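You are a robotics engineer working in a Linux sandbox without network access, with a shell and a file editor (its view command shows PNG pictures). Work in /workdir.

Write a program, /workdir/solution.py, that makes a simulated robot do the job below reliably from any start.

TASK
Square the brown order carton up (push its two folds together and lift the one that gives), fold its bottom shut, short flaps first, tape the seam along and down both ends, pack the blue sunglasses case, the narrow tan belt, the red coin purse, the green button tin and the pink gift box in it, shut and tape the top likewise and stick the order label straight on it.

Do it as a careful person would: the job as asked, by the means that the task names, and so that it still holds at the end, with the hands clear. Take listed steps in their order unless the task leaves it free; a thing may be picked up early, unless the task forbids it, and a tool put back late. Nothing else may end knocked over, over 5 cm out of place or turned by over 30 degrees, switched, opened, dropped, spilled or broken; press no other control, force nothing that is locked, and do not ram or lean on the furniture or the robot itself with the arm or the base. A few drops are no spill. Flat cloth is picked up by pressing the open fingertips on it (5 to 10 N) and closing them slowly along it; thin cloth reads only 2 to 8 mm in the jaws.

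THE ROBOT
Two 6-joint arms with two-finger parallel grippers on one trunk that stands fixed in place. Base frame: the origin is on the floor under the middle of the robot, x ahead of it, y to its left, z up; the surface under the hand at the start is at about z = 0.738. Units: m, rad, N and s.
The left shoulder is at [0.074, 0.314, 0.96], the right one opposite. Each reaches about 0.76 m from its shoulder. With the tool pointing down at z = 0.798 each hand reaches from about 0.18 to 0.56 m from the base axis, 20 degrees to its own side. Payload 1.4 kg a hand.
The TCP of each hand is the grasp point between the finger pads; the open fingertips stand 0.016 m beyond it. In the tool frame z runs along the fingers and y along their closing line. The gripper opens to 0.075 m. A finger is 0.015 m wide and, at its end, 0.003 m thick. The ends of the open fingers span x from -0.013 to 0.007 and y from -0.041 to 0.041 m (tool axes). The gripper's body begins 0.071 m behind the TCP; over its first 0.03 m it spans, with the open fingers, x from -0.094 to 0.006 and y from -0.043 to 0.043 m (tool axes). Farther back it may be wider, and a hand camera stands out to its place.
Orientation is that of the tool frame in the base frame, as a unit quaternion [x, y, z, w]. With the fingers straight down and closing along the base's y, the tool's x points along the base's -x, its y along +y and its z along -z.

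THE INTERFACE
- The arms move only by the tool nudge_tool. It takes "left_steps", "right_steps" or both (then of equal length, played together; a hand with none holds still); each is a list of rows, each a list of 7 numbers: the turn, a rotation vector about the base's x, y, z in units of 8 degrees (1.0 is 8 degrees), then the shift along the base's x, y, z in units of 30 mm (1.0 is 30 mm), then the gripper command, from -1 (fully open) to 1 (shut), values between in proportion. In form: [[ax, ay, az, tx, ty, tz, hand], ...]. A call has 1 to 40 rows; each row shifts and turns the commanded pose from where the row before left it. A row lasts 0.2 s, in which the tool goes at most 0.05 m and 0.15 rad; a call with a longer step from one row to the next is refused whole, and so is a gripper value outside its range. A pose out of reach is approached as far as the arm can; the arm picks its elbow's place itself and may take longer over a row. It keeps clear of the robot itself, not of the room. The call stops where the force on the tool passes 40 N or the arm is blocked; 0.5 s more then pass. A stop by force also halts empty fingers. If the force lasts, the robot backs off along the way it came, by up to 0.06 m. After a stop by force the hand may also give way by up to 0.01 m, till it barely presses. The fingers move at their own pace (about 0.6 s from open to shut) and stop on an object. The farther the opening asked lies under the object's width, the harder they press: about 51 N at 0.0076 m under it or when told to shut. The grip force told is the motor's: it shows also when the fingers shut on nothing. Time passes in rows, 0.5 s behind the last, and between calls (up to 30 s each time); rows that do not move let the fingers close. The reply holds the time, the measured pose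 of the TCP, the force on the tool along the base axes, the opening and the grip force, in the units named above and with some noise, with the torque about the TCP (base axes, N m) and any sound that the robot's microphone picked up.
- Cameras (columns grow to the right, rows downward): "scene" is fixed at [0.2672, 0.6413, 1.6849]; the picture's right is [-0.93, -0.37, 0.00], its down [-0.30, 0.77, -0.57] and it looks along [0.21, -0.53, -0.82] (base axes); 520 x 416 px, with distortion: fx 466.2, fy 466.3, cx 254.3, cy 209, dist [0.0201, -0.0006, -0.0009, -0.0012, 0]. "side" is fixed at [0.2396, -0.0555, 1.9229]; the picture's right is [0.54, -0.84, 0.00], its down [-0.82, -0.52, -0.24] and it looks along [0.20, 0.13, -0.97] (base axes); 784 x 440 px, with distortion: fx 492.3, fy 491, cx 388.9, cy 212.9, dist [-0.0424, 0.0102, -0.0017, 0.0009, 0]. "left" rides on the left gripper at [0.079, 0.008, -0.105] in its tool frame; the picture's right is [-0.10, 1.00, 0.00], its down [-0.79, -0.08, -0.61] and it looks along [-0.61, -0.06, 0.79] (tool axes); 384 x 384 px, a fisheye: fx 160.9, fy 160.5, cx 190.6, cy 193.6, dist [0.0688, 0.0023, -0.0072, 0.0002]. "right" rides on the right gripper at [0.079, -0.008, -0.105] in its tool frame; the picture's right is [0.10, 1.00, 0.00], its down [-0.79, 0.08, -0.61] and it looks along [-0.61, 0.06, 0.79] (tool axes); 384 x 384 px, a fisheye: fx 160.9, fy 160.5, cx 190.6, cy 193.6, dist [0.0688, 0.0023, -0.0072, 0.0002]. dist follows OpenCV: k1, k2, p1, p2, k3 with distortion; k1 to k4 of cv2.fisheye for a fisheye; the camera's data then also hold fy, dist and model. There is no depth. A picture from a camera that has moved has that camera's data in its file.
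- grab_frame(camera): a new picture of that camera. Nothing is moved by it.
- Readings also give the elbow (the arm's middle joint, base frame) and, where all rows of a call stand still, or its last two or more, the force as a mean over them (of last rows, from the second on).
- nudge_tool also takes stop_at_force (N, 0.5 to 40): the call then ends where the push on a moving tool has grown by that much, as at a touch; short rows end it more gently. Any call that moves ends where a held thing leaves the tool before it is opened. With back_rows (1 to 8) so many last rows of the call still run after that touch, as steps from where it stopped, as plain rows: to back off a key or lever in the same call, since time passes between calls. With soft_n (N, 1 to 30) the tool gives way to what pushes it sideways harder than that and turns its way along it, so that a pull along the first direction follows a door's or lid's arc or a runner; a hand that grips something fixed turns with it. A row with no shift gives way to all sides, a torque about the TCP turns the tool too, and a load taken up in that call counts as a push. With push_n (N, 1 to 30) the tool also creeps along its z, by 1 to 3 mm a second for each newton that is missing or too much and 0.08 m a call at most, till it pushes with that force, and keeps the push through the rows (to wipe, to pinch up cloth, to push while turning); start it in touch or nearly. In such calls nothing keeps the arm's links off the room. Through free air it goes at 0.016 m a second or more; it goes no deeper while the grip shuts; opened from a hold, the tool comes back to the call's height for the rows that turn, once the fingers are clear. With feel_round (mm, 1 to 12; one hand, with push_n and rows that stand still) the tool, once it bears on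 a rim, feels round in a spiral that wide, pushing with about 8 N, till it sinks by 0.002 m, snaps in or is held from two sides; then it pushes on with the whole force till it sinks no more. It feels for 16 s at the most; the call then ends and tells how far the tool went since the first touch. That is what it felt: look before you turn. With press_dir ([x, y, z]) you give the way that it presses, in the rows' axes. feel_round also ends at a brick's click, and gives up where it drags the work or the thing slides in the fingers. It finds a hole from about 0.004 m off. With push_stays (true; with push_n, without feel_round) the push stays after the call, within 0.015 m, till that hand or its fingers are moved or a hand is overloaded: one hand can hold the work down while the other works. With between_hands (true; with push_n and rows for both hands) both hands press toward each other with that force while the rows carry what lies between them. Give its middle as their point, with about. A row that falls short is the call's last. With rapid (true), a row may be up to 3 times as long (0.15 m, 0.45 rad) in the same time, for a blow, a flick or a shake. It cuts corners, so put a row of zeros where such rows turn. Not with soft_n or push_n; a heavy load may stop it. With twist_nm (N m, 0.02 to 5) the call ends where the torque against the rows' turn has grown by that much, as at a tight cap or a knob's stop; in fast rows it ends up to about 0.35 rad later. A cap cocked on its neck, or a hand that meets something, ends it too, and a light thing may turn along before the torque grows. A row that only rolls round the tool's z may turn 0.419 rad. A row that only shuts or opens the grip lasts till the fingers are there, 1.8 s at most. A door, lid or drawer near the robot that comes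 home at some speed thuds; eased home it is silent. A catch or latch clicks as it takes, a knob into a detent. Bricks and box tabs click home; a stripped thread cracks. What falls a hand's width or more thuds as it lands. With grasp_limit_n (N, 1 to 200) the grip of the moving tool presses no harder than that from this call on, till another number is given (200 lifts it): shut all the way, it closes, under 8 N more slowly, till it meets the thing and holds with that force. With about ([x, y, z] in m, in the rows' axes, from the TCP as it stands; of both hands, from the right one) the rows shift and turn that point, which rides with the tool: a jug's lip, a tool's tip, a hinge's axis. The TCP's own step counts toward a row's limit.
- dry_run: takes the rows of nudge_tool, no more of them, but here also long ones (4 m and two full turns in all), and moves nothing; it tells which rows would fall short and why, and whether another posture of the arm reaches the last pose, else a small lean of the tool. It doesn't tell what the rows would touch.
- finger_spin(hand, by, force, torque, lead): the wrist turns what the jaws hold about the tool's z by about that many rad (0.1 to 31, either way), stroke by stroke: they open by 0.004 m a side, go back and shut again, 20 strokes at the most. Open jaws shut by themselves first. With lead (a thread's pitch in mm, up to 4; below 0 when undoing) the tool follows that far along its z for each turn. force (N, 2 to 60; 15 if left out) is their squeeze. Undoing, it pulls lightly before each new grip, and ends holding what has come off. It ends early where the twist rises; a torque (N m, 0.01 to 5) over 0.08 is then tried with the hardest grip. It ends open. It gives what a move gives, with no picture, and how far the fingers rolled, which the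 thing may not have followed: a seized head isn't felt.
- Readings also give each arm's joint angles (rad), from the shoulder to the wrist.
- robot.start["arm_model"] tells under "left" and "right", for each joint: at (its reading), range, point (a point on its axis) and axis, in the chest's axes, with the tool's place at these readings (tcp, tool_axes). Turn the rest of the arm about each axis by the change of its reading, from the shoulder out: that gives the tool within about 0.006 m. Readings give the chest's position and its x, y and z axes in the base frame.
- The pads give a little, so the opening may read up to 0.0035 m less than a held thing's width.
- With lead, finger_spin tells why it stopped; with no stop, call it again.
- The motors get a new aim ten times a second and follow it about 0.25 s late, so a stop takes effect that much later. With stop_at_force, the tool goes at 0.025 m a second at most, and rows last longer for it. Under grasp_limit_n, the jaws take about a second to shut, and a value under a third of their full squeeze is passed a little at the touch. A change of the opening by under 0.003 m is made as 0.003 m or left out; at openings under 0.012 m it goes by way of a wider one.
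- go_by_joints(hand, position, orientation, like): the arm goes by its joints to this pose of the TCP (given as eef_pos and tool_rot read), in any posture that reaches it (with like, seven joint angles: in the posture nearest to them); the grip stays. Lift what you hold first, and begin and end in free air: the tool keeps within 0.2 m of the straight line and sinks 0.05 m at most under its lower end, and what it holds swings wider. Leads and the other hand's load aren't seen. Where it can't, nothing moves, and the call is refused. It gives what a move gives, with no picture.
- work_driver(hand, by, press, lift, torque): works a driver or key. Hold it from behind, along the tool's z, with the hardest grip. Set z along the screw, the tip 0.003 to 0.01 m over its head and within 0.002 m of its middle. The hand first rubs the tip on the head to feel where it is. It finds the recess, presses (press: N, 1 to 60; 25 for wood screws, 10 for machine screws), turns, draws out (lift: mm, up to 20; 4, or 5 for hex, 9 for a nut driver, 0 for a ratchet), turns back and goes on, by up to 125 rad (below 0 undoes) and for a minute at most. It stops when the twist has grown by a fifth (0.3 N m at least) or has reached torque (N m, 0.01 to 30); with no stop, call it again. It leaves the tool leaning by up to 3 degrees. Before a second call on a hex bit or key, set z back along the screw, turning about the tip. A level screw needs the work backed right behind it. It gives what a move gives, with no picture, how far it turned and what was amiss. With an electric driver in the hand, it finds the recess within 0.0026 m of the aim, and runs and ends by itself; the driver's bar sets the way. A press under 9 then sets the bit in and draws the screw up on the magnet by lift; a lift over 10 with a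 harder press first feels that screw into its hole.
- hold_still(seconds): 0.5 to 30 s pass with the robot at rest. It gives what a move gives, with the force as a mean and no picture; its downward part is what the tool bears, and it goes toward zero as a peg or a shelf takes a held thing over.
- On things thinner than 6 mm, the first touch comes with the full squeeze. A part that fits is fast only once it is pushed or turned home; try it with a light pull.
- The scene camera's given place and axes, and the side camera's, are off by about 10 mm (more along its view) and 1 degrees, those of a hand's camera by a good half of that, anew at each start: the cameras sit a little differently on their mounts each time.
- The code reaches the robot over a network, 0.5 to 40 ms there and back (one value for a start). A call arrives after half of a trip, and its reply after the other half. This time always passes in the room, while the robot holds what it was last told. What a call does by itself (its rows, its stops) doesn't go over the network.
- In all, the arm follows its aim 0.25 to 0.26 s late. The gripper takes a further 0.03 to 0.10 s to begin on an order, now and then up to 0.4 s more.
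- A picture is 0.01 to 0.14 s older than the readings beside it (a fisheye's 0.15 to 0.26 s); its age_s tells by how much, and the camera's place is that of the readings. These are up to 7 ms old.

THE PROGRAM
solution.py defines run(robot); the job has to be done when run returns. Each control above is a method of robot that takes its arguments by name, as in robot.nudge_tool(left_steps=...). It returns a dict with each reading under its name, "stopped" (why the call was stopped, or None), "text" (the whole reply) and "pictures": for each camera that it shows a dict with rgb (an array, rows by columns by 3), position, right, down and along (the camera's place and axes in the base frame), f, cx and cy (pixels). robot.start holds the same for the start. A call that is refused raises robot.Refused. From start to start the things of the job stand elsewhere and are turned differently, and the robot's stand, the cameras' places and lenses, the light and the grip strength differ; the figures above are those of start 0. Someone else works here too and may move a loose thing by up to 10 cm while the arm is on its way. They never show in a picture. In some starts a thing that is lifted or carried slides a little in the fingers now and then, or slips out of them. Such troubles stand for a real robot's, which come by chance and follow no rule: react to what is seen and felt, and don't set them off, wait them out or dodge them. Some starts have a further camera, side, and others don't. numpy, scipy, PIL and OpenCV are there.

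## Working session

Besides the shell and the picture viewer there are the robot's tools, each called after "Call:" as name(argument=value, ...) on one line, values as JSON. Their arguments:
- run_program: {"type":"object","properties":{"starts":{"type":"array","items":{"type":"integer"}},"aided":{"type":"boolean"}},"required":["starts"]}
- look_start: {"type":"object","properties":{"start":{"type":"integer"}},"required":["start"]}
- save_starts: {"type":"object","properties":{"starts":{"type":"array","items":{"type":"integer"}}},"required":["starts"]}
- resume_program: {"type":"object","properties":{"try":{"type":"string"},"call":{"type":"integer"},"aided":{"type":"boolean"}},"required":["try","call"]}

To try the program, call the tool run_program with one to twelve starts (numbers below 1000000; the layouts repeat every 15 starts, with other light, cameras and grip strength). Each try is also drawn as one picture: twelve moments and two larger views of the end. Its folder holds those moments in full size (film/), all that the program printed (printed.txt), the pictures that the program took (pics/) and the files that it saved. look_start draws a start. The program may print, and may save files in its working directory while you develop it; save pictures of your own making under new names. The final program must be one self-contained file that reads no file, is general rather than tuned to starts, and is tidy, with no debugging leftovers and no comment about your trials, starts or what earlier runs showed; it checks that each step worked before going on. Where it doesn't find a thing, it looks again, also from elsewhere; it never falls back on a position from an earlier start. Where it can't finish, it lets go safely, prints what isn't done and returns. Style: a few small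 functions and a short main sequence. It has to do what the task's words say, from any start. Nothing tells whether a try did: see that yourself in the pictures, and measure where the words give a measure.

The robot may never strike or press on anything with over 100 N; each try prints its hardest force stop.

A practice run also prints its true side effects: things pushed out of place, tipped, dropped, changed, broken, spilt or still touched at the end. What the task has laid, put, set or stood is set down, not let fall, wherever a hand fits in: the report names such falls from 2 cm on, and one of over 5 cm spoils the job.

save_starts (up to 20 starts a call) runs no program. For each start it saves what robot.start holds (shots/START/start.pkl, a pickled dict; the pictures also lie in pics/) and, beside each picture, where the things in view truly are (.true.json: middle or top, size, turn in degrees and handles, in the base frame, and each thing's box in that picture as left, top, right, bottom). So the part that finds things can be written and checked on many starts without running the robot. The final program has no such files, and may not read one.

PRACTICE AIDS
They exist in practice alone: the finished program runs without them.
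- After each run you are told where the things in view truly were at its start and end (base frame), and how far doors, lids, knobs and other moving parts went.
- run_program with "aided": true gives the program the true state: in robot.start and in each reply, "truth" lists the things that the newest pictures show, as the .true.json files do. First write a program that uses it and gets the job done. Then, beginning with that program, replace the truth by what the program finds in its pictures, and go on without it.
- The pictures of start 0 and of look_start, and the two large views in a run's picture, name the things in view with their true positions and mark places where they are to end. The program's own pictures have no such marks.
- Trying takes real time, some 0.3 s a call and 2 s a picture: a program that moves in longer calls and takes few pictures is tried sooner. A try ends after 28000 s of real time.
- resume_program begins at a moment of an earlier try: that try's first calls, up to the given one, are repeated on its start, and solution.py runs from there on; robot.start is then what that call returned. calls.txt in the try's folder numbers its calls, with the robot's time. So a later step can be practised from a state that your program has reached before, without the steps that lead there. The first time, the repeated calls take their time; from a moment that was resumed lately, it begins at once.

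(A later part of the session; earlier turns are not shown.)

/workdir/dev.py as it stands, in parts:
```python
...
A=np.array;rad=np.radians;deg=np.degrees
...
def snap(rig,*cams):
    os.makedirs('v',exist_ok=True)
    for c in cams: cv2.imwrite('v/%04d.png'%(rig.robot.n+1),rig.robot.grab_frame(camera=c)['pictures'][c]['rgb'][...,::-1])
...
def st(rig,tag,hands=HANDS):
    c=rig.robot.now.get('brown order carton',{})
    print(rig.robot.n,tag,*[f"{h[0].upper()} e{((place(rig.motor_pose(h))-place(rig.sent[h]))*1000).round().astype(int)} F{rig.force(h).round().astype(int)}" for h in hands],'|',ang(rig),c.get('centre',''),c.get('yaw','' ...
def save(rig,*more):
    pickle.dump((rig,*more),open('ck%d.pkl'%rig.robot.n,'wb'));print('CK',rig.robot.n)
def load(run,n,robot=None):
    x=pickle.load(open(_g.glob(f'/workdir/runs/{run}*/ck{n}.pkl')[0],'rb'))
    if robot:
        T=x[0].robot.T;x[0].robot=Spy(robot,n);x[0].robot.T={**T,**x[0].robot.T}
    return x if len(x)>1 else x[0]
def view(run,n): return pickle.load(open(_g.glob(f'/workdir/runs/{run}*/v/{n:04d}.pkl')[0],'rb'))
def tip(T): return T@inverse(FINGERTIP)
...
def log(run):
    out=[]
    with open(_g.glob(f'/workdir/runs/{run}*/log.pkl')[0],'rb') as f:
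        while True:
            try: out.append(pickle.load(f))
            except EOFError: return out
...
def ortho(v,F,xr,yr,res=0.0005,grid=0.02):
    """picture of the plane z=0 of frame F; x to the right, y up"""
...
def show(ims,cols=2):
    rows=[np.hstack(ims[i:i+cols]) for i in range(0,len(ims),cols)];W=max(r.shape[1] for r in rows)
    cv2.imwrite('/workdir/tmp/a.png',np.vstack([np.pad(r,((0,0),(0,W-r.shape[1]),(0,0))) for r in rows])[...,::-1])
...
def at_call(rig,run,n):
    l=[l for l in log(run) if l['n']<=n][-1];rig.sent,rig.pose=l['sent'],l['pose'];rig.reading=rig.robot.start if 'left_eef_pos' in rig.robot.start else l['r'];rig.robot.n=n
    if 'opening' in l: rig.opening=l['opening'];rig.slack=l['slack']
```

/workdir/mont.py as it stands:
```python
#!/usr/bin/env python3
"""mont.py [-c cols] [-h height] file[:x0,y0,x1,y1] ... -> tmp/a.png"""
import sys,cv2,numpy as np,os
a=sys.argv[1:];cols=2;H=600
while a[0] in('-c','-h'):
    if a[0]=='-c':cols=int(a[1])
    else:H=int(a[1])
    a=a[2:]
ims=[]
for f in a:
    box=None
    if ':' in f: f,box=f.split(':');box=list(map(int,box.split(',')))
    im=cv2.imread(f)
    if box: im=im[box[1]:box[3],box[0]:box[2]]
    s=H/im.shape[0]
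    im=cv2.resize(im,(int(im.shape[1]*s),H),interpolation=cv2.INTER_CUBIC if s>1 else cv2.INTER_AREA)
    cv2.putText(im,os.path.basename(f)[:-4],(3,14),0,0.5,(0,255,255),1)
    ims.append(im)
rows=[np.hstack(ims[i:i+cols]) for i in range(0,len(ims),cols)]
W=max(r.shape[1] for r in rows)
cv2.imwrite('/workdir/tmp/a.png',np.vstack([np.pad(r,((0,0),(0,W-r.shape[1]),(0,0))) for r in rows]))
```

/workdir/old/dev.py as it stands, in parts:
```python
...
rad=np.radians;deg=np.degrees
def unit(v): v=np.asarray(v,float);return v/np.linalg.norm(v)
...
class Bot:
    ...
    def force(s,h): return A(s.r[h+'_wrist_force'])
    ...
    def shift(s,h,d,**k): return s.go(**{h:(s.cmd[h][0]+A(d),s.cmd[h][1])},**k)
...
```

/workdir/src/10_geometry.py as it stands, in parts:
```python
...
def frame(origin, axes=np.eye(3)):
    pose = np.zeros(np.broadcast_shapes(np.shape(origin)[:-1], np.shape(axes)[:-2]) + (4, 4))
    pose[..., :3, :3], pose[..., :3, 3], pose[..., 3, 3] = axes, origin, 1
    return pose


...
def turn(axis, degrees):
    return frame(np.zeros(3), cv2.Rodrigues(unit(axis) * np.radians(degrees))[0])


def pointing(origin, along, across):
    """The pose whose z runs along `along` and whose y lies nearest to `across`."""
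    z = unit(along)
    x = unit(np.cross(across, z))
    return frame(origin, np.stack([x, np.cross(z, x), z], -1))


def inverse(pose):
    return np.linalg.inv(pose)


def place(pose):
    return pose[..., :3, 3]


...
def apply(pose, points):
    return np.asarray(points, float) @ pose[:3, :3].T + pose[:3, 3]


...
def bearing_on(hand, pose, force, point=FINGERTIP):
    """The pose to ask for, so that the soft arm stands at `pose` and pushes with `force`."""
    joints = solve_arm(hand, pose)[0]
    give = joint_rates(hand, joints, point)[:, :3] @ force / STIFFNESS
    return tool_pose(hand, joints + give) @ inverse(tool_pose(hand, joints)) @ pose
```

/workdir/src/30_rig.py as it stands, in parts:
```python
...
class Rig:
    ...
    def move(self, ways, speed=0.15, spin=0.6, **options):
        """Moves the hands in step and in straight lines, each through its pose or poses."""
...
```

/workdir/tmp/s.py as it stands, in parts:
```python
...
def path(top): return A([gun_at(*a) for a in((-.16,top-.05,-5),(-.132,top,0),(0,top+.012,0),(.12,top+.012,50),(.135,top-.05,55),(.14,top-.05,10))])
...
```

```bash
cd /workdir && ls runs/023_start4/v/*.png; python mont.py -c 3 -h 420 runs/023_start4/v/00{75,85}.png:60,40,420,340 runs/023_start4/v/00{90,92,94,96}.png; python - <<'E'
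from dev import *
for l in log('023')[3:13]:
    c=l['truth'].get('brown order carton',{});print(l['n'],c.get('centre'),c.get('tilt'),l['truth']['left wall']['now'],*[A(l['r'][h+'_wrist_force']).round() for h in HANDS],*[place(l['felt'][h]@FINGERTIP) for h in HANDS])
E
```

```text
runs/023_start4/v/0075.png
runs/023_start4/v/0085.png
runs/023_start4/v/0087.png
runs/023_start4/v/0090.png
runs/023_start4/v/0092.png
runs/023_start4/v/0094.png
runs/023_start4/v/0096.png
74 [0.41, -0.047, 0.741] 0 89.0 [-1. 12.  2.] [ -2. -12.   3.] [0.413 0.076 0.856] [ 0.408 -0.176  0.858]
76 [0.412, -0.046, 0.757] 0 88.8 [ 0. 10. -2.] [  0. -11.  -2.] [0.414 0.076 0.873] [ 0.411 -0.176  0.874]
77 [0.432, 0.024, 0.752] 1 88.2 [-1.  9. -1.] [ -1. -11.   2.] [0.434 0.147 0.866] [ 0.434 -0.105  0.871]
78 [0.405, 0.024, 0.786] 17 88.9 [ 0.  9. -3.] [-0. -8. -2.] [0.438 0.147 0.898] [ 0.44  -0.105  0.898]
79 [0.376, 0.033, 0.75] 4 82.2 [-0.  4. -0.] [ 0. -5. -2.] [0.445 0.146 0.921] [ 0.448 -0.104  0.917]
80 [0.381, 0.058, 0.741] 0 77.1 [-2.  0. -0.] [-2.  0. -1.] [0.447 0.143 0.935] [ 0.45  -0.101  0.932]
81 [0.381, 0.058, 0.741] 0 77.1 [-2. -1.  0.] [-2.  0.  1.] [0.452 0.143 0.933] [ 0.455 -0.1    0.93 ]
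82 [0.381, 0.058, 0.741] 0 77.1 [-1.  0.  1.] [-1.  0.  1.] [0.456 0.143 0.918] [ 0.458 -0.1    0.916]
83 [0.381, 0.058, 0.746] 5 75.5 [-1.  3.  1.] [-4. -4.  9.] [0.458 0.144 0.894] [ 0.465 -0.1    0.911]
84 [0.381, 0.057, 0.749] 6 74.9 [-2.  6.  2.] [-3. -8. 13.] [0.459 0.145 0.88 ] [ 0.468 -0.101  0.909]
```

View /workdir/tmp/a.png

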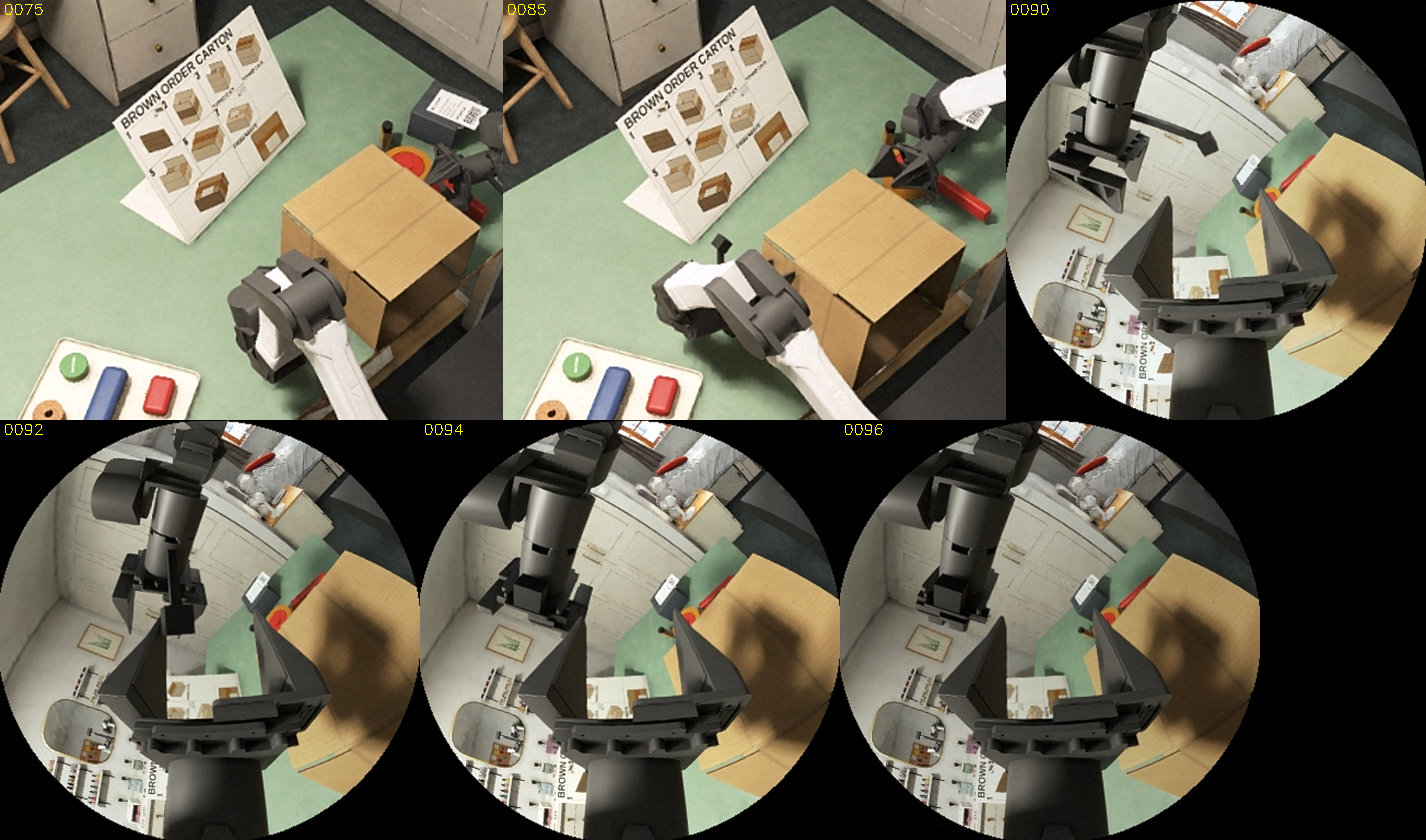

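```bash
cd /workdir && ls runs/023_start4/film; sed -n '74,82p' runs/023_start4/calls.txt | cut -c1-160; python - <<'E'
from dev import *
rig,T=load('023',96)
ims=[]
for n,t,F in((90,T[0],frame([0,0,0],A([Z,X,Y]).T)),(92,T[1],frame([0,0,0],A([Z,Y,-X]).T)),(94,T[2],frame([-.06,0,0],A([Z,Y,-X]).T)),(96,T[3],frame([-.06,0,0],A([Z,Y,-X]).T))):
    v=view('023',n);im=ortho(v,t@F,(-.26,.04),(-.12,.12),.0005);ims.append((255*(im/255.)**.6).astype(np.uint8))
show(ims)
for l in log('023')[5:10]: print(l['n'],*[np.delete(l['r'][h+'_joint angles'],2) for h in HANDS],l['r']['left_finger_gap'])
E
```

```text
00_79s.png
01_105s.png
02_114s.png
03_121s.png
04_121s.png
05_129s.png
06_136s.png
07_139s.png
08_140s.png
09_149s.png
10_159s.png
11_161s.png
74 128.7 s nudge_tool
75 128.7 s grab_frame
76 129.6 s nudge_tool
77 131.0 s nudge_tool
78 132.1 s nudge_tool
79 133.3 s nudge_tool
80 134.4 s nudge_tool
81 135.5 s nudge_tool
82 136.7 s nudge_tool
77 [-0.098  0.717  2.311 -0.915  0.3    1.41 ] [ 0.021  0.773  2.328 -1.183  0.403  1.7  ] 0.0599
78 [-0.096  0.569  2.215 -0.387  0.302  1.382] [ 0.019  0.588  2.272 -0.679  0.405  1.7  ] 0.0599
79 [-0.093  0.525  2.049  0.11   0.318  1.356] [ 0.021  0.517  2.142 -0.234  0.403  1.716] 0.0598
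80 [-0.082  0.564  1.874  0.525  0.325  1.346] [0.026 0.517 1.995 0.154 0.377 1.745] 0.0598
81 [-0.079  0.656  1.712  0.845  0.34   1.356] [0.028 0.59  1.841 0.471 0.363 1.765] 0.0598
```

View /workdir/tmp/a.png

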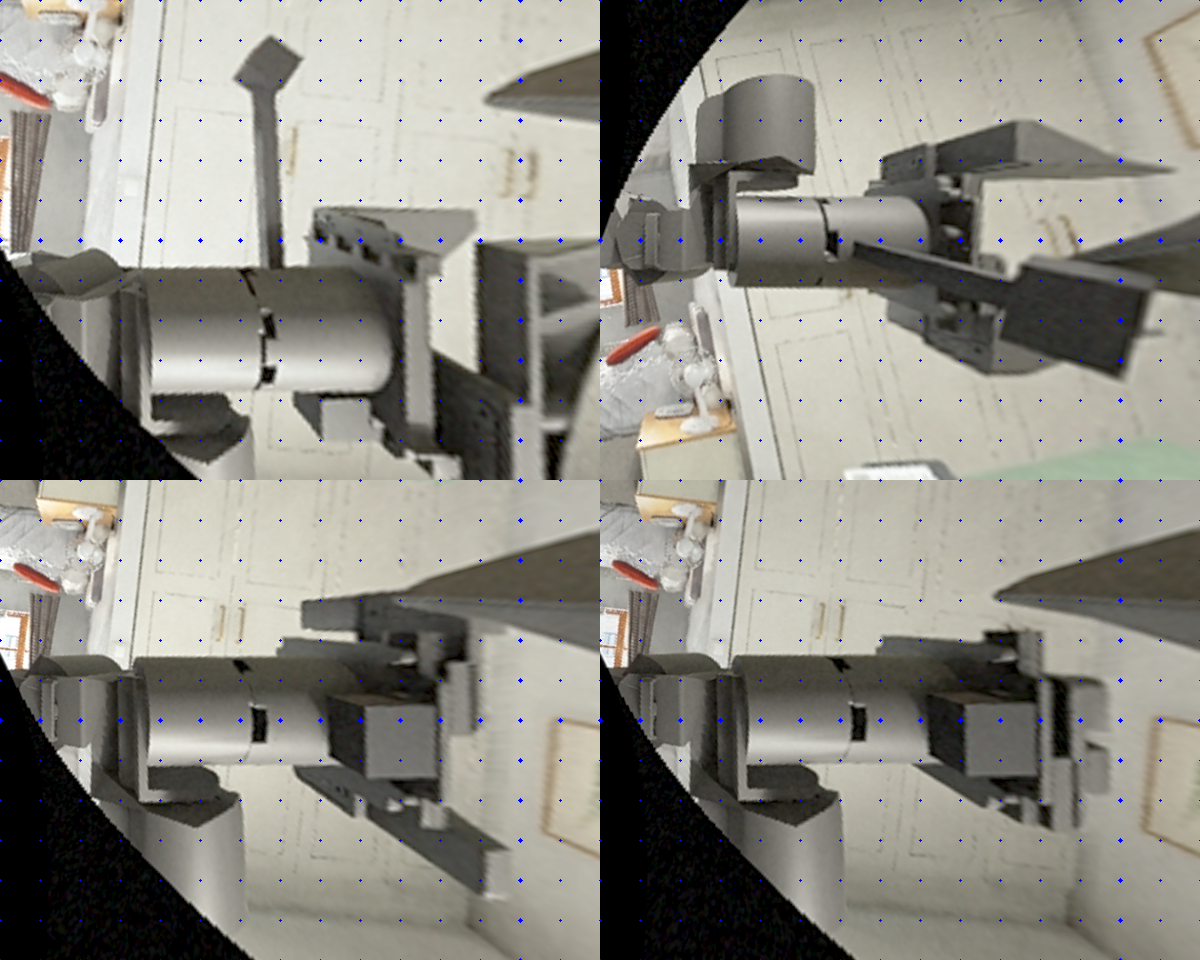

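```bash
cd /workdir && cat > solution.py <<'E'
import sys; sys.path.insert(0,'/workdir')
from dev import *
def run(robot):
    rig,C=load('022',70,robot);at_call(rig,'023',77)
    def sq(K,d,f,up=.027,phase=25,tilt=22):
        return {h:bearing_on(h,tip(K@shift(0,(.124+d)*s,up)@turn(Y,phase)@turn(Z,tilt*s)@pointing([0,0,0],-s*Y,-Z*s)),-s*f*K[:3,1]) for h,s in SIDE.items()}
    for a in (5,10,15,18,21,24,27,30,35,45,60,75,90):
        K=shift(.43,0.02,.739+.015+.089*np.cos(rad(a))+.136*np.sin(rad(a)))@turn(Y,a)
        rig.move(sq(K,.003,5),.05,.2);st(rig,a)
        if a in(15,24,35):snap(rig,'scene')
        if rig.force(LEFT)[1]<2:return
    K=shift(z=-.012)@K;rig.move(sq(K,.003,5),.04);st(rig,'down')
    rig.move(sq(K,.03,0),.04);st(rig,'off');snap(rig,'scene');print(rig.robot.now['left wall'],rig.robot.T['back wall']);save(rig,K)
E
```

```text
(no output)
```

Call:
resume_program(try="023_start4", call=77, aided=true)

```text
start 4: the program ran to its end; ended at 140 s after 10 calls; force stops 0; side effects: ord carton right is still touched; ord carton left is still touched; ord carton right top is still touched; picture: runs/024_start4/film.png
truly, at the start (base frame, m): brown order carton middle [0.511, 0.155, 0.741], turned -95.0 degrees; blue sunglasses case middle [0.521, 0.509, 0.76], turned -55.0 degrees; brown order carton inside top [0.467, 0.159, 0.828], turned -95.0 degrees; narrow tan belt middle [0.565, 0.595, 0.757], turned -58.0 degrees; red coin purse middle [0.47, 0.43, 0.755], turned -53.0 degrees; green button tin middle [0.617, 0.51, 0.755], turned -38.0 degrees; pink gift box middle [0.419, 0.51, 0.758], turned -64.0 degrees; order label middle [0.549, -0.458, 0.814], turned -74.0 degrees; brown order carton back bottom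 flap middle [0.403, -0.006, 0.751], turned to 0.0 degrees (shut 90.0, open 0.0); brown order carton right bottom flap middle [0.404, -0.041, 0.744], turned to -0.0 degrees (shut 90.0, open 0.0); brown order carton front bottom flap middle [0.418, 0.163, 0.741], turned to 0.0 degrees (shut 90.0, open 0.0); brown order carton back wall middle [0.497, -0.014, 0.751], turned to 178.0 degrees (shut 90.0, open 0.0); brown order carton left bottom flap middle [0.425, 0.198, 0.748], turned to 0.0 degrees (shut 90.0, open 0.0); brown order carton left wall middle [0.514, 0.19, 0.748], turned to 2.0 degrees (shut 90.0, open 0.0); brown order carton back top flap middle [0.59, -0.022, 0.751], turned to 0.0 degrees (shut 90.0, open 0.0); cream picking tray middle [0.519, 0.508, 0.745], turned -58.0 degrees
truly, at the end (base frame, m): brown order carton middle [0.381, 0.068, 0.753], turned -94.0 degrees; blue sunglasses case middle [0.521, 0.509, 0.76], turned -55.0 degrees; brown order carton inside top [0.337, 0.079, 0.839], turned -94.0 degrees; narrow tan belt middle [0.565, 0.595, 0.757], turned -58.0 degrees; red coin purse middle [0.47, 0.43, 0.755], turned -53.0 degrees; green button tin middle [0.617, 0.51, 0.755], turned -38.0 degrees; pink gift box middle [0.419, 0.51, 0.758], turned -64.0 degrees; order label middle [0.549, -0.458, 0.814], turned -74.0 degrees; brown order carton right top flap middle [0.461, -0.082, 0.848], turned to 0.2 degrees (shut 90.0, open 0.0); brown order carton left top flap middle [0.477, 0.159, 0.825], turned to 1.3 degrees (shut 90.0, open 0.0); brown order carton right wall middle [0.371, -0.076, 0.848], turned to 68.6 degrees (shut 90.0, open 0.0); brown order carton left wall middle [0.388, 0.166, 0.825], turned to 68.6 degrees (shut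 90.0, open 0.0); brown order carton back top flap middle [0.471, 0.016, 0.92], turned to 0.1 degrees (shut 90.0, open 0.0); brown order carton back wall middle [0.377, 0.022, 0.92], turned to 111.4 degrees (shut 90.0, open 0.0); brown order carton left bottom flap middle [0.298, 0.172, 0.825], turned to 0.0 degrees (shut 90.0, open 0.0); brown order carton right bottom flap middle [0.281, -0.07, 0.847], turned to -0.0 degrees (shut 90.0, open 0.0)
truly, parts that move: brown order carton back bottom flap turns from 90 (shut) to 0 (open) degrees: 0 at the start, 0 to 0.1 on the way, 0.1 at the end; brown order carton right bottom flap turns from 90 (shut) to 0 (open) degrees: -0 at the start, -0 to -0 on the way, -0 at the end; brown order carton front bottom flap turns from 90 (shut) to 0 (open) degrees: 0 at the start, 0 to 0.5 on the way, 0.5 at the end; brown order carton back wall turns from 90 (shut) to 0 (open) degrees: 178 at the start, 86.1 to 178 on the way, 111.4 at the end; brown order carton left bottom flap turns from 90 (shut) to 0 (open) degrees: 0 at the start, 0 to 0 on the way, 0 at the end; brown order carton left wall turns from 90 (shut) to 0 (open) degrees: 2 at the start, 2 to 93.9 on the way, 68.6 at the end; brown order carton back top flap turns from 90 (shut) to 0 (open) degrees: 0 at the start, 0 to 0.1 on the way, 0.1 at the end; brown order carton left top flap turns from 90 (shut) to 0 (open) degrees: 1.3 at the start, 1.3 to 1.3 on the way, 1.3 at the end
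78 5 L e[ 5  3 -4] F[ 1  9 -2] R e[ 6  0 -3] F[-1 -9 -1] | ltf=1 lw=88 rw=88 [0.421, 0.024, 0.763] -89.0 7
79 10 L e[ 4  2 -5] F[ 1  9 -3] R e[ 6  0 -6] F[  0 -10  -1] | ltf=1 lw=89 rw=89 [0.412, 0.025, 0.774] -89.0 12
80 15 L e[ 4  2 -4] F[ 0  8 -2] R e[ 6  0 -6] F[ 1 -8 -3] | ltf=1 lw=89 rw=89 [0.403, 0.025, 0.787] -89.0 18
82 18 L e[ 2  3 -4] F[ 0 10 -2] R e[ 6  0 -6] F[  0 -10  -1] | ltf=1 lw=89 rw=89 [0.397, 0.024, 0.794] -89.0 22
83 21 L e[ 3  3 -5] F[-1  7 -1] R e[ 7  0 -6] F[  0 -10  -2] | ltf=1 lw=89 rw=89 [0.393, 0.024, 0.8] -89.0 25
84 24 L e[ 2  3 -6] F[-1 11 -1] R e[ 6  0 -6] F[  0 -10  -1] | ltf=1 lw=89 rw=89 [0.388, 0.024, 0.807] -89.0 29
86 27 L e[ 3  3 -5] F[-1  9 -1] R e[ 6  0 -6] F[ 0 -8 -1] | ltf=1 lw=89 rw=89 [0.383, 0.025, 0.815] -89.0 32
87 30 L e[ 1  0 -3] F[ 0  2 -1] R e[ 4  2 -6] F[-1 -2 -1] | ltf=1 lw=68 rw=68 [0.381, 0.068, 0.753] -94.0 6
```

```bash
cd /workdir && python mont.py -c 3 -h 480 runs/024_start4/v/00{81,85}.png:120,60,420,340 $(ls runs/024_start4/film/*.png | tail -1); python - <<'E'
from dev import *
for l in log('024'):
    t=l['truth'];b=t['back wall'];ax=-unit(b['axis']);ay=unit(A(b['centre'])-b['pivot']);F=frame((A(t['left wall']['centre'])+t['right wall']['centre'])/2,A([ax,ay,np.cross(ax,ay)]).T)
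    print(l['n'],*[(apply(inverse(F)@l['felt'][h],[[.007,y,.016] for y in(-.031,.031)])*1000).round().astype(int).tolist() for h in HANDS])
E
```

```text
78 [[5, 122, 60], [-18, 122, 2]] [[-22, -122, 8], [2, -122, 65]]
79 [[5, 122, 60], [-19, 121, 2]] [[-22, -122, 7], [2, -122, 65]]
80 [[5, 122, 60], [-18, 121, 2]] [[-21, -122, 8], [2, -122, 66]]
82 [[3, 122, 60], [-18, 121, 2]] [[-22, -122, 8], [0, -122, 66]]
83 [[4, 122, 60], [-18, 121, 2]] [[-21, -122, 8], [1, -123, 66]]
84 [[3, 121, 60], [-18, 121, 2]] [[-21, -122, 8], [0, -123, 66]]
86 [[2, 122, 61], [-18, 121, 2]] [[-20, -122, 7], [0, -123, 65]]
87 [[76, 92, 118], [26, 91, 82]] [[45, -145, 60], [95, -146, 96]]
```

View /workdir/tmp/a.png

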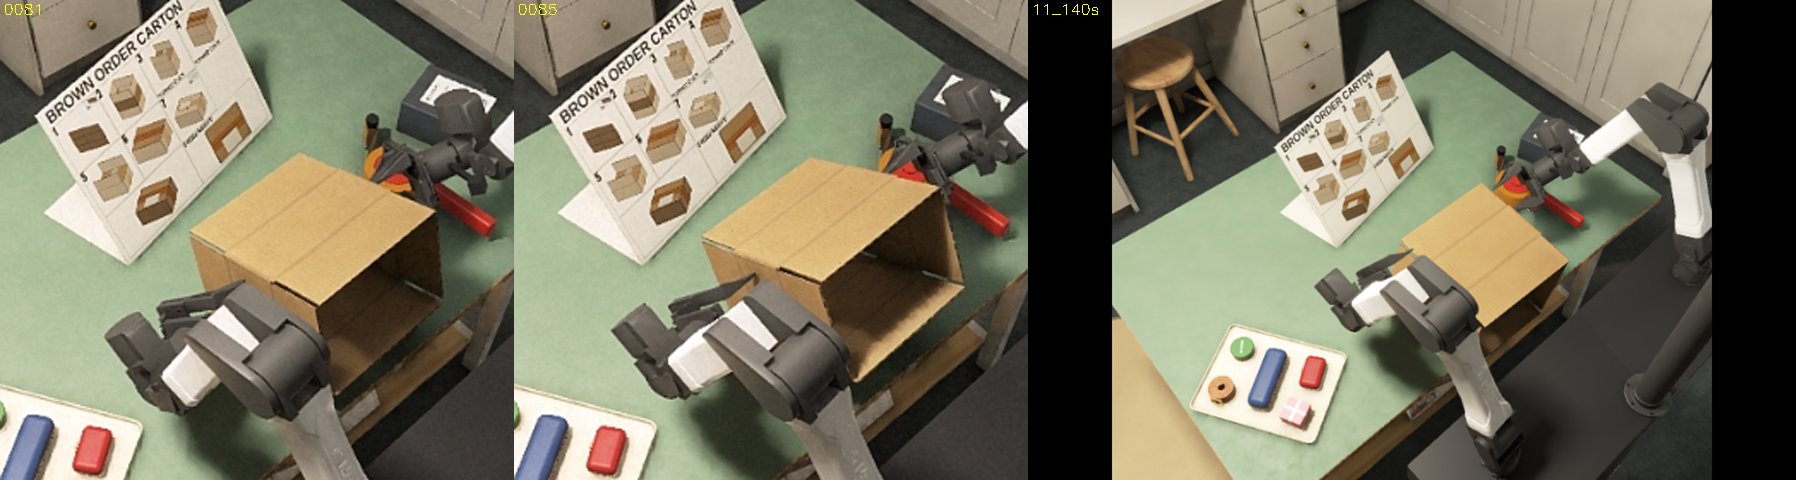

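```bash
cd /workdir; ls; cat src/10_geometry.py; cat src/30_rig.py
```

```text
__pycache__
dev.py
mont.py
old
pics
runs
shots
solution.py
src
start0
tmp
"""Sets up the order carton, packs it, tapes it and labels it, with two arms and their cameras.

Poses are 4 x 4 matrices in the base frame. Lengths are in metres; angles that are written out
are in degrees, joint angles in radians.
"""
import itertools

import cv2
import numpy as np
from scipy import ndimage, optimize, sparse
from scipy.spatial.transform import Rotation

LEFT, RIGHT = HANDS = ("left", "right")
SIDE = {LEFT: 1.0, RIGHT: -1.0}
X, Y, Z = np.eye(3)


class Trouble(Exception):
    """A step has not worked."""


# ---------------------------------------------------------------- poses

def dot(a, b):
    return (a * b).sum(-1)


def norm(v):
    return np.linalg.norm(v, axis=-1)


def unit(v):
    v = np.asarray(v, float)
    return v / (norm(v)[..., None] + 1e-12)


def frame(origin, axes=np.eye(3)):
    pose = np.zeros(np.broadcast_shapes(np.shape(origin)[:-1], np.shape(axes)[:-2]) + (4, 4))
    pose[..., :3, :3], pose[..., :3, 3], pose[..., 3, 3] = axes, origin, 1
    return pose


def shift(x=0.0, y=0.0, z=0.0):
    return frame([x, y, z])


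def twist(vector):
    """The pose that is shifted by the first three numbers and turned by the last three."""
    return frame(vector[..., :3], Rotation.from_rotvec(vector[..., 3:]).as_matrix())


def turn(axis, degrees):
    return frame(np.zeros(3), cv2.Rodrigues(unit(axis) * np.radians(degrees))[0])


def pointing(origin, along, across):
    """The pose whose z runs along `along` and whose y lies nearest to `across`."""
    z = unit(along)
    x = unit(np.cross(across, z))
    return frame(origin, np.stack([x, np.cross(z, x), z], -1))


def inverse(pose):
    return np.linalg.inv(pose)


def place(pose):
    return pose[..., :3, 3]


def heading(pose):
    return np.degrees(np.arctan2(pose[1, 0], pose[0, 0]))


def apply(pose, points):
    return np.asarray(points, float) @ pose[:3, :3].T + pose[:3, 3]


def difference(start, end):
    """The shift and the rotation vector, in base axes, that lead from one pose to another."""
    spin = Rotation.from_matrix(end[..., :3, :3] @ start[..., :3, :3].swapaxes(-1, -2))
    return np.concatenate([place(end) - place(start), spin.as_rotvec()], -1)


def blend(start, end, count):
    """So many even steps from one pose to another."""
    steps = twist(difference(start, end) * np.arange(1, count + 1)[:, None] / count)
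    return frame(place(start) + place(steps), steps[:, :3, :3] @ start[:3, :3])


# ---------------------------------------------------------------- the arm

LOW = np.array([-2.583, -1.536, 0.035, -1.536, 0.035, -2.059])
HIGH = np.array([3.019, 2.059, 3.054, 1.536, 3.107, 2.059])
UPPER_ARM, FOREARM, ELBOW_KINK, WRIST, HAND, CRANK = 0.264, 0.2522, 0.2402, 0.0739, 0.1663, 0.044
STIFFNESS = np.array([295.0, 270.0, 270.0, 15.5, 13.0, 10.5])
WIDE = 0.075
FINGERTIP = shift(-0.003, 0, 0.016)


def arm_base(hand):
    return np.array([0.06, 0.3 * SIDE[hand], 0.96])


def arm_plane(bearing):
    outward = np.stack([np.cos(bearing), np.sin(bearing), 0 * bearing], -1)
    return outward, np.cross(Z, outward)


def mix(angle, first, second):
    return np.cos(angle)[..., None] * first + np.sin(angle)[..., None] * second


def arm_links(hand, joints):
    """The places of shoulder, elbow and both wrist joints, and the tool's pose."""
    q, side = np.moveaxis(np.asarray(joints, float), -1, 0), SIDE[hand]
    outward, normal = arm_plane(-side * q[0])
    pitch = q[1] + q[2] + q[3]
    shoulder = arm_base(hand) + 0.02 * outward
    elbow = shoulder + UPPER_ARM * mix(q[1], Z, outward)
    bend = elbow + FOREARM * mix(q[1] + q[2] - ELBOW_KINK, Z, outward)
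    wrist = bend + WRIST * mix(pitch, Z, outward)
    z = mix(side * (q[4] - np.pi / 2), mix(pitch, Z, outward), normal)
    unrolled = mix(pitch, outward, -Z)
    x = mix(-side * q[5], unrolled, np.cross(z, unrolled))
    tool = frame(wrist + HAND * z + CRANK * x, np.stack([x, np.cross(z, x), z], -1))
    return shoulder, elbow, bend, wrist, tool


def tool_pose(hand, joints):
    return arm_links(hand, joints)[-1]


def solve_arm(hand, pose):
    """The joint angles for tool poses, and the room to the nearest limit (below 0: too far)."""
    side, x, z = SIDE[hand], pose[..., :3, 0], pose[..., :3, 2]
    wrist = place(pose) - HAND * z - CRANK * x - arm_base(hand)
    bearing = np.arctan2(wrist[..., 1], wrist[..., 0])
    outward, normal = arm_plane(bearing)
    pitch = (np.arctan2(dot(z, outward), z[..., 2]) + 0.5) % (2 * np.pi) - 0.5
    far = dot(wrist, outward) - 0.02 - WRIST * np.sin(pitch)
    high = wrist[..., 2] - WRIST * np.cos(pitch)
    stretch = (far ** 2 + high ** 2 - UPPER_ARM ** 2 - FOREARM ** 2) / (2 * UPPER_ARM * FOREARM)
    bend = np.arccos(np.clip(stretch, -1, 1))
    lean = np.arctan2(far, high) - np.arctan2(FOREARM * np.sin(bend),
                                              UPPER_ARM + FOREARM * np.cos(bend))
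    unrolled = mix(pitch, outward, -Z)
    roll = np.arctan2(dot(x, np.cross(z, unrolled)), dot(x, unrolled))
    swing = np.arcsin(np.clip(dot(z, normal), -1, 1))
    joints = np.stack([-side * bearing, lean, bend + ELBOW_KINK, pitch - lean - bend - ELBOW_KINK,
                       np.pi / 2 + side * swing, -side * roll], -1)
    room = np.minimum(joints - LOW, HIGH - joints).min(-1)
    return joints, np.minimum(room, 2 * (0.98 - stretch))


def joint_rates(hand, joints, point=FINGERTIP):
    """How a frame that rides on the tool shifts and turns with each joint."""
    return difference(tool_pose(hand, joints) @ point,
                      tool_pose(hand, joints + 1e-5 * np.eye(6)) @ point) / 1e-5


def bearing_on(hand, pose, force, point=FINGERTIP):
    """The pose to ask for, so that the soft arm stands at `pose` and pushes with `force`."""
    joints = solve_arm(hand, pose)[0]
    give = joint_rates(hand, joints, point)[:, :3] @ force / STIFFNESS
    return tool_pose(hand, joints + give) @ inverse(tool_pose(hand, joints)) @ pose


# ---------------------------------------------------------------- moving the robot

class Rig:
    """Both arms, moved by true tool poses rather than by what the motors read."""

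    def __init__(self, robot):
        self.robot, self.reading = robot, robot.start
        self.sent = {hand: self.motor_pose(hand) for hand in HANDS}
        self.pose = dict(self.sent)
        self.opening = dict.fromkeys(HANDS, WIDE)
        self.offsets = {hand: np.zeros(6) for hand in HANDS}
        self.slack = {hand: np.zeros(6) for hand in HANDS}
        self.mounts, self.references = {}, []

    def joints(self, hand):
        return np.delete(self.reading[hand + "_joint angles"], 2)

    def motor_pose(self, hand):
        return frame(self.reading[hand + "_eef_pos"], tool_pose(hand, self.joints(hand))[:3, :3])

    def felt_pose(self, hand):
        joints = solve_arm(hand, self.motor_pose(hand))[0]
        return tool_pose(hand, joints + self.offsets[hand] + self.slack[hand])

    def force(self, hand):
        return np.array(self.reading[hand + "_wrist_force"])

    def gap(self, hand):
        return self.reading[hand + "_finger_gap"]

    def rows(self, hand, poses):
        joints = solve_arm(hand, poses)[0] - self.offsets[hand] - self.slack[hand]
        sent = tool_pose(hand, np.clip(joints, LOW + 0.01, HIGH - 0.01))
        steps = difference(np.vstack([[self.sent[hand]], sent[:-1]]), sent)
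        grip = np.full(len(sent), 1 - 2 * self.opening[hand] / WIDE)
        rows = np.column_stack([np.degrees(steps[:, 3:]) / 8, steps[:, :3] / 0.03, grip])
        return rows.tolist(), sent[-1]

    def play(self, paths, **options):
        """Goes through one pose a row. Returns why the robot stopped early, if it did."""
        for first in range(0, max(map(len, paths.values())), 40):
            part = {hand: np.array(path[first:first + 40]) for hand, path in paths.items()}
            rows = {hand: self.rows(hand, part[hand]) for hand in part}
            steps = {hand + "_steps": rows[hand][0] for hand in part}
            self.reading = self.robot.nudge_tool(**steps, **options)
            for hand in part:
                self.sent[hand], self.pose[hand] = rows[hand][1], part[hand][-1]
                if "now the measured" in self.reading["text"]:
                    self.sent[hand], self.pose[hand] = self.motor_pose(hand), self.felt_pose(hand)
            if self.reading["stopped"]:
                return self.reading["stopped"]
        return None

    def move(self, ways, speed=0.15, spin=0.6, **options):
        """Moves the hands in step and in straight lines, each through its pose or poses."""
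        ways = {hand: np.vstack([[self.pose[hand]], np.reshape(way, (-1, 4, 4))])
                for hand, way in ways.items()}
        legs = np.array([difference(way[:-1], way[1:]) for way in ways.values()])
        seconds = np.maximum(norm(legs[..., :3]) / speed, norm(legs[..., 3:]) / spin).max(0)
        counts = np.maximum(1, np.ceil(seconds / 0.2 - 0.05)).astype(int)
        return self.play({hand: np.vstack([blend(*leg) for leg in zip(way, way[1:], counts)])
                          for hand, way in ways.items()}, **options)

    def swing(self, goals):
        """Moves the hands through free air, all joints turning evenly."""
        ends = {hand: solve_arm(hand, np.array([self.pose[hand], goal]))[0]
                for hand, goal in goals.items()}
        for hand in goals:
            self.slack[hand] = np.zeros(6)
        for count in itertools.count(3):
            paths = {hand: tool_pose(hand, np.linspace(*ends[hand], count)) for hand in ends}
            steps = np.array([difference(path[:-1], path[1:]) for path in paths.values()])
            if norm(steps[..., :3]).max() < 0.033 and norm(steps[..., 3:]).max() < 0.115:
                return self.play({hand: path[1:] for hand, path in paths.items()})

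    def grip(self, openings, **options):
        self.opening.update(openings)
        self.play({hand: [self.pose[hand]] * 2 for hand in openings}, **options)

    def look(self, hand):
        """Takes a picture; once the cameras are calibrated, its pose is the true one."""
        picture = self.robot.grab_frame(camera=hand)["pictures"][hand]
        view = View(hand, picture, self.joints(hand), self.gap(hand))
        view.find_features()
        if self.references:
            view.mount = self.mounts[hand]
            locate(view, self.offsets[hand], self.references)
        return view

    def true_up(self, hand):
        """Looks where a hand in free air truly is, so that its next moves allow for it."""
        view = self.look(hand)
        true, sent = solve_arm(hand, np.array([view.tool, self.sent[hand]]))[0]
        self.slack[hand] = true - sent - self.offsets[hand]
        return view


SURVEY = [((0.28, 0.52, 0.98), (0.7, 0.1, -1), 0), ((0.43, 0.50, 0.93), (0.9, 0.3, -1), 70),
          ((0.42, 0.38, 0.91), (0.5, -1.0, -1), 20), ((0.30, 0.30, 1.05), (1.0, -1.2, -0.8), -70),
          ((0.44, 0.28, 0.92), (1.0, 0.0, -1), -80), ((0.40, 0.17, 0.90), (0.4, -0.5, -1), -20),
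          ((0.42, 0.15, 1.02), (1.0, -0.5, -0.6), 40), ((0.36, 0.25, 0.98), (0.9, 0.5, -1), 20)]


def survey(rig):
    """Looks over the table from many postures and calibrates arms and cameras on the pictures."""
    views = []
    for spot, along, roll in SURVEY:
        mirror = {hand: np.array([1, SIDE[hand], 1]) for hand in HANDS}
        rig.swing({hand: pointing(spot * mirror[hand], along * mirror[hand], Y)
                   @ turn(Z, roll * SIDE[hand]) for hand in HANDS})
        views += [rig.look(hand) for hand in HANDS]
    rig.offsets, rig.mounts = calibrate(views)
    rig.references = views
    rig.pose = {hand: rig.felt_pose(hand) for hand in HANDS}
```

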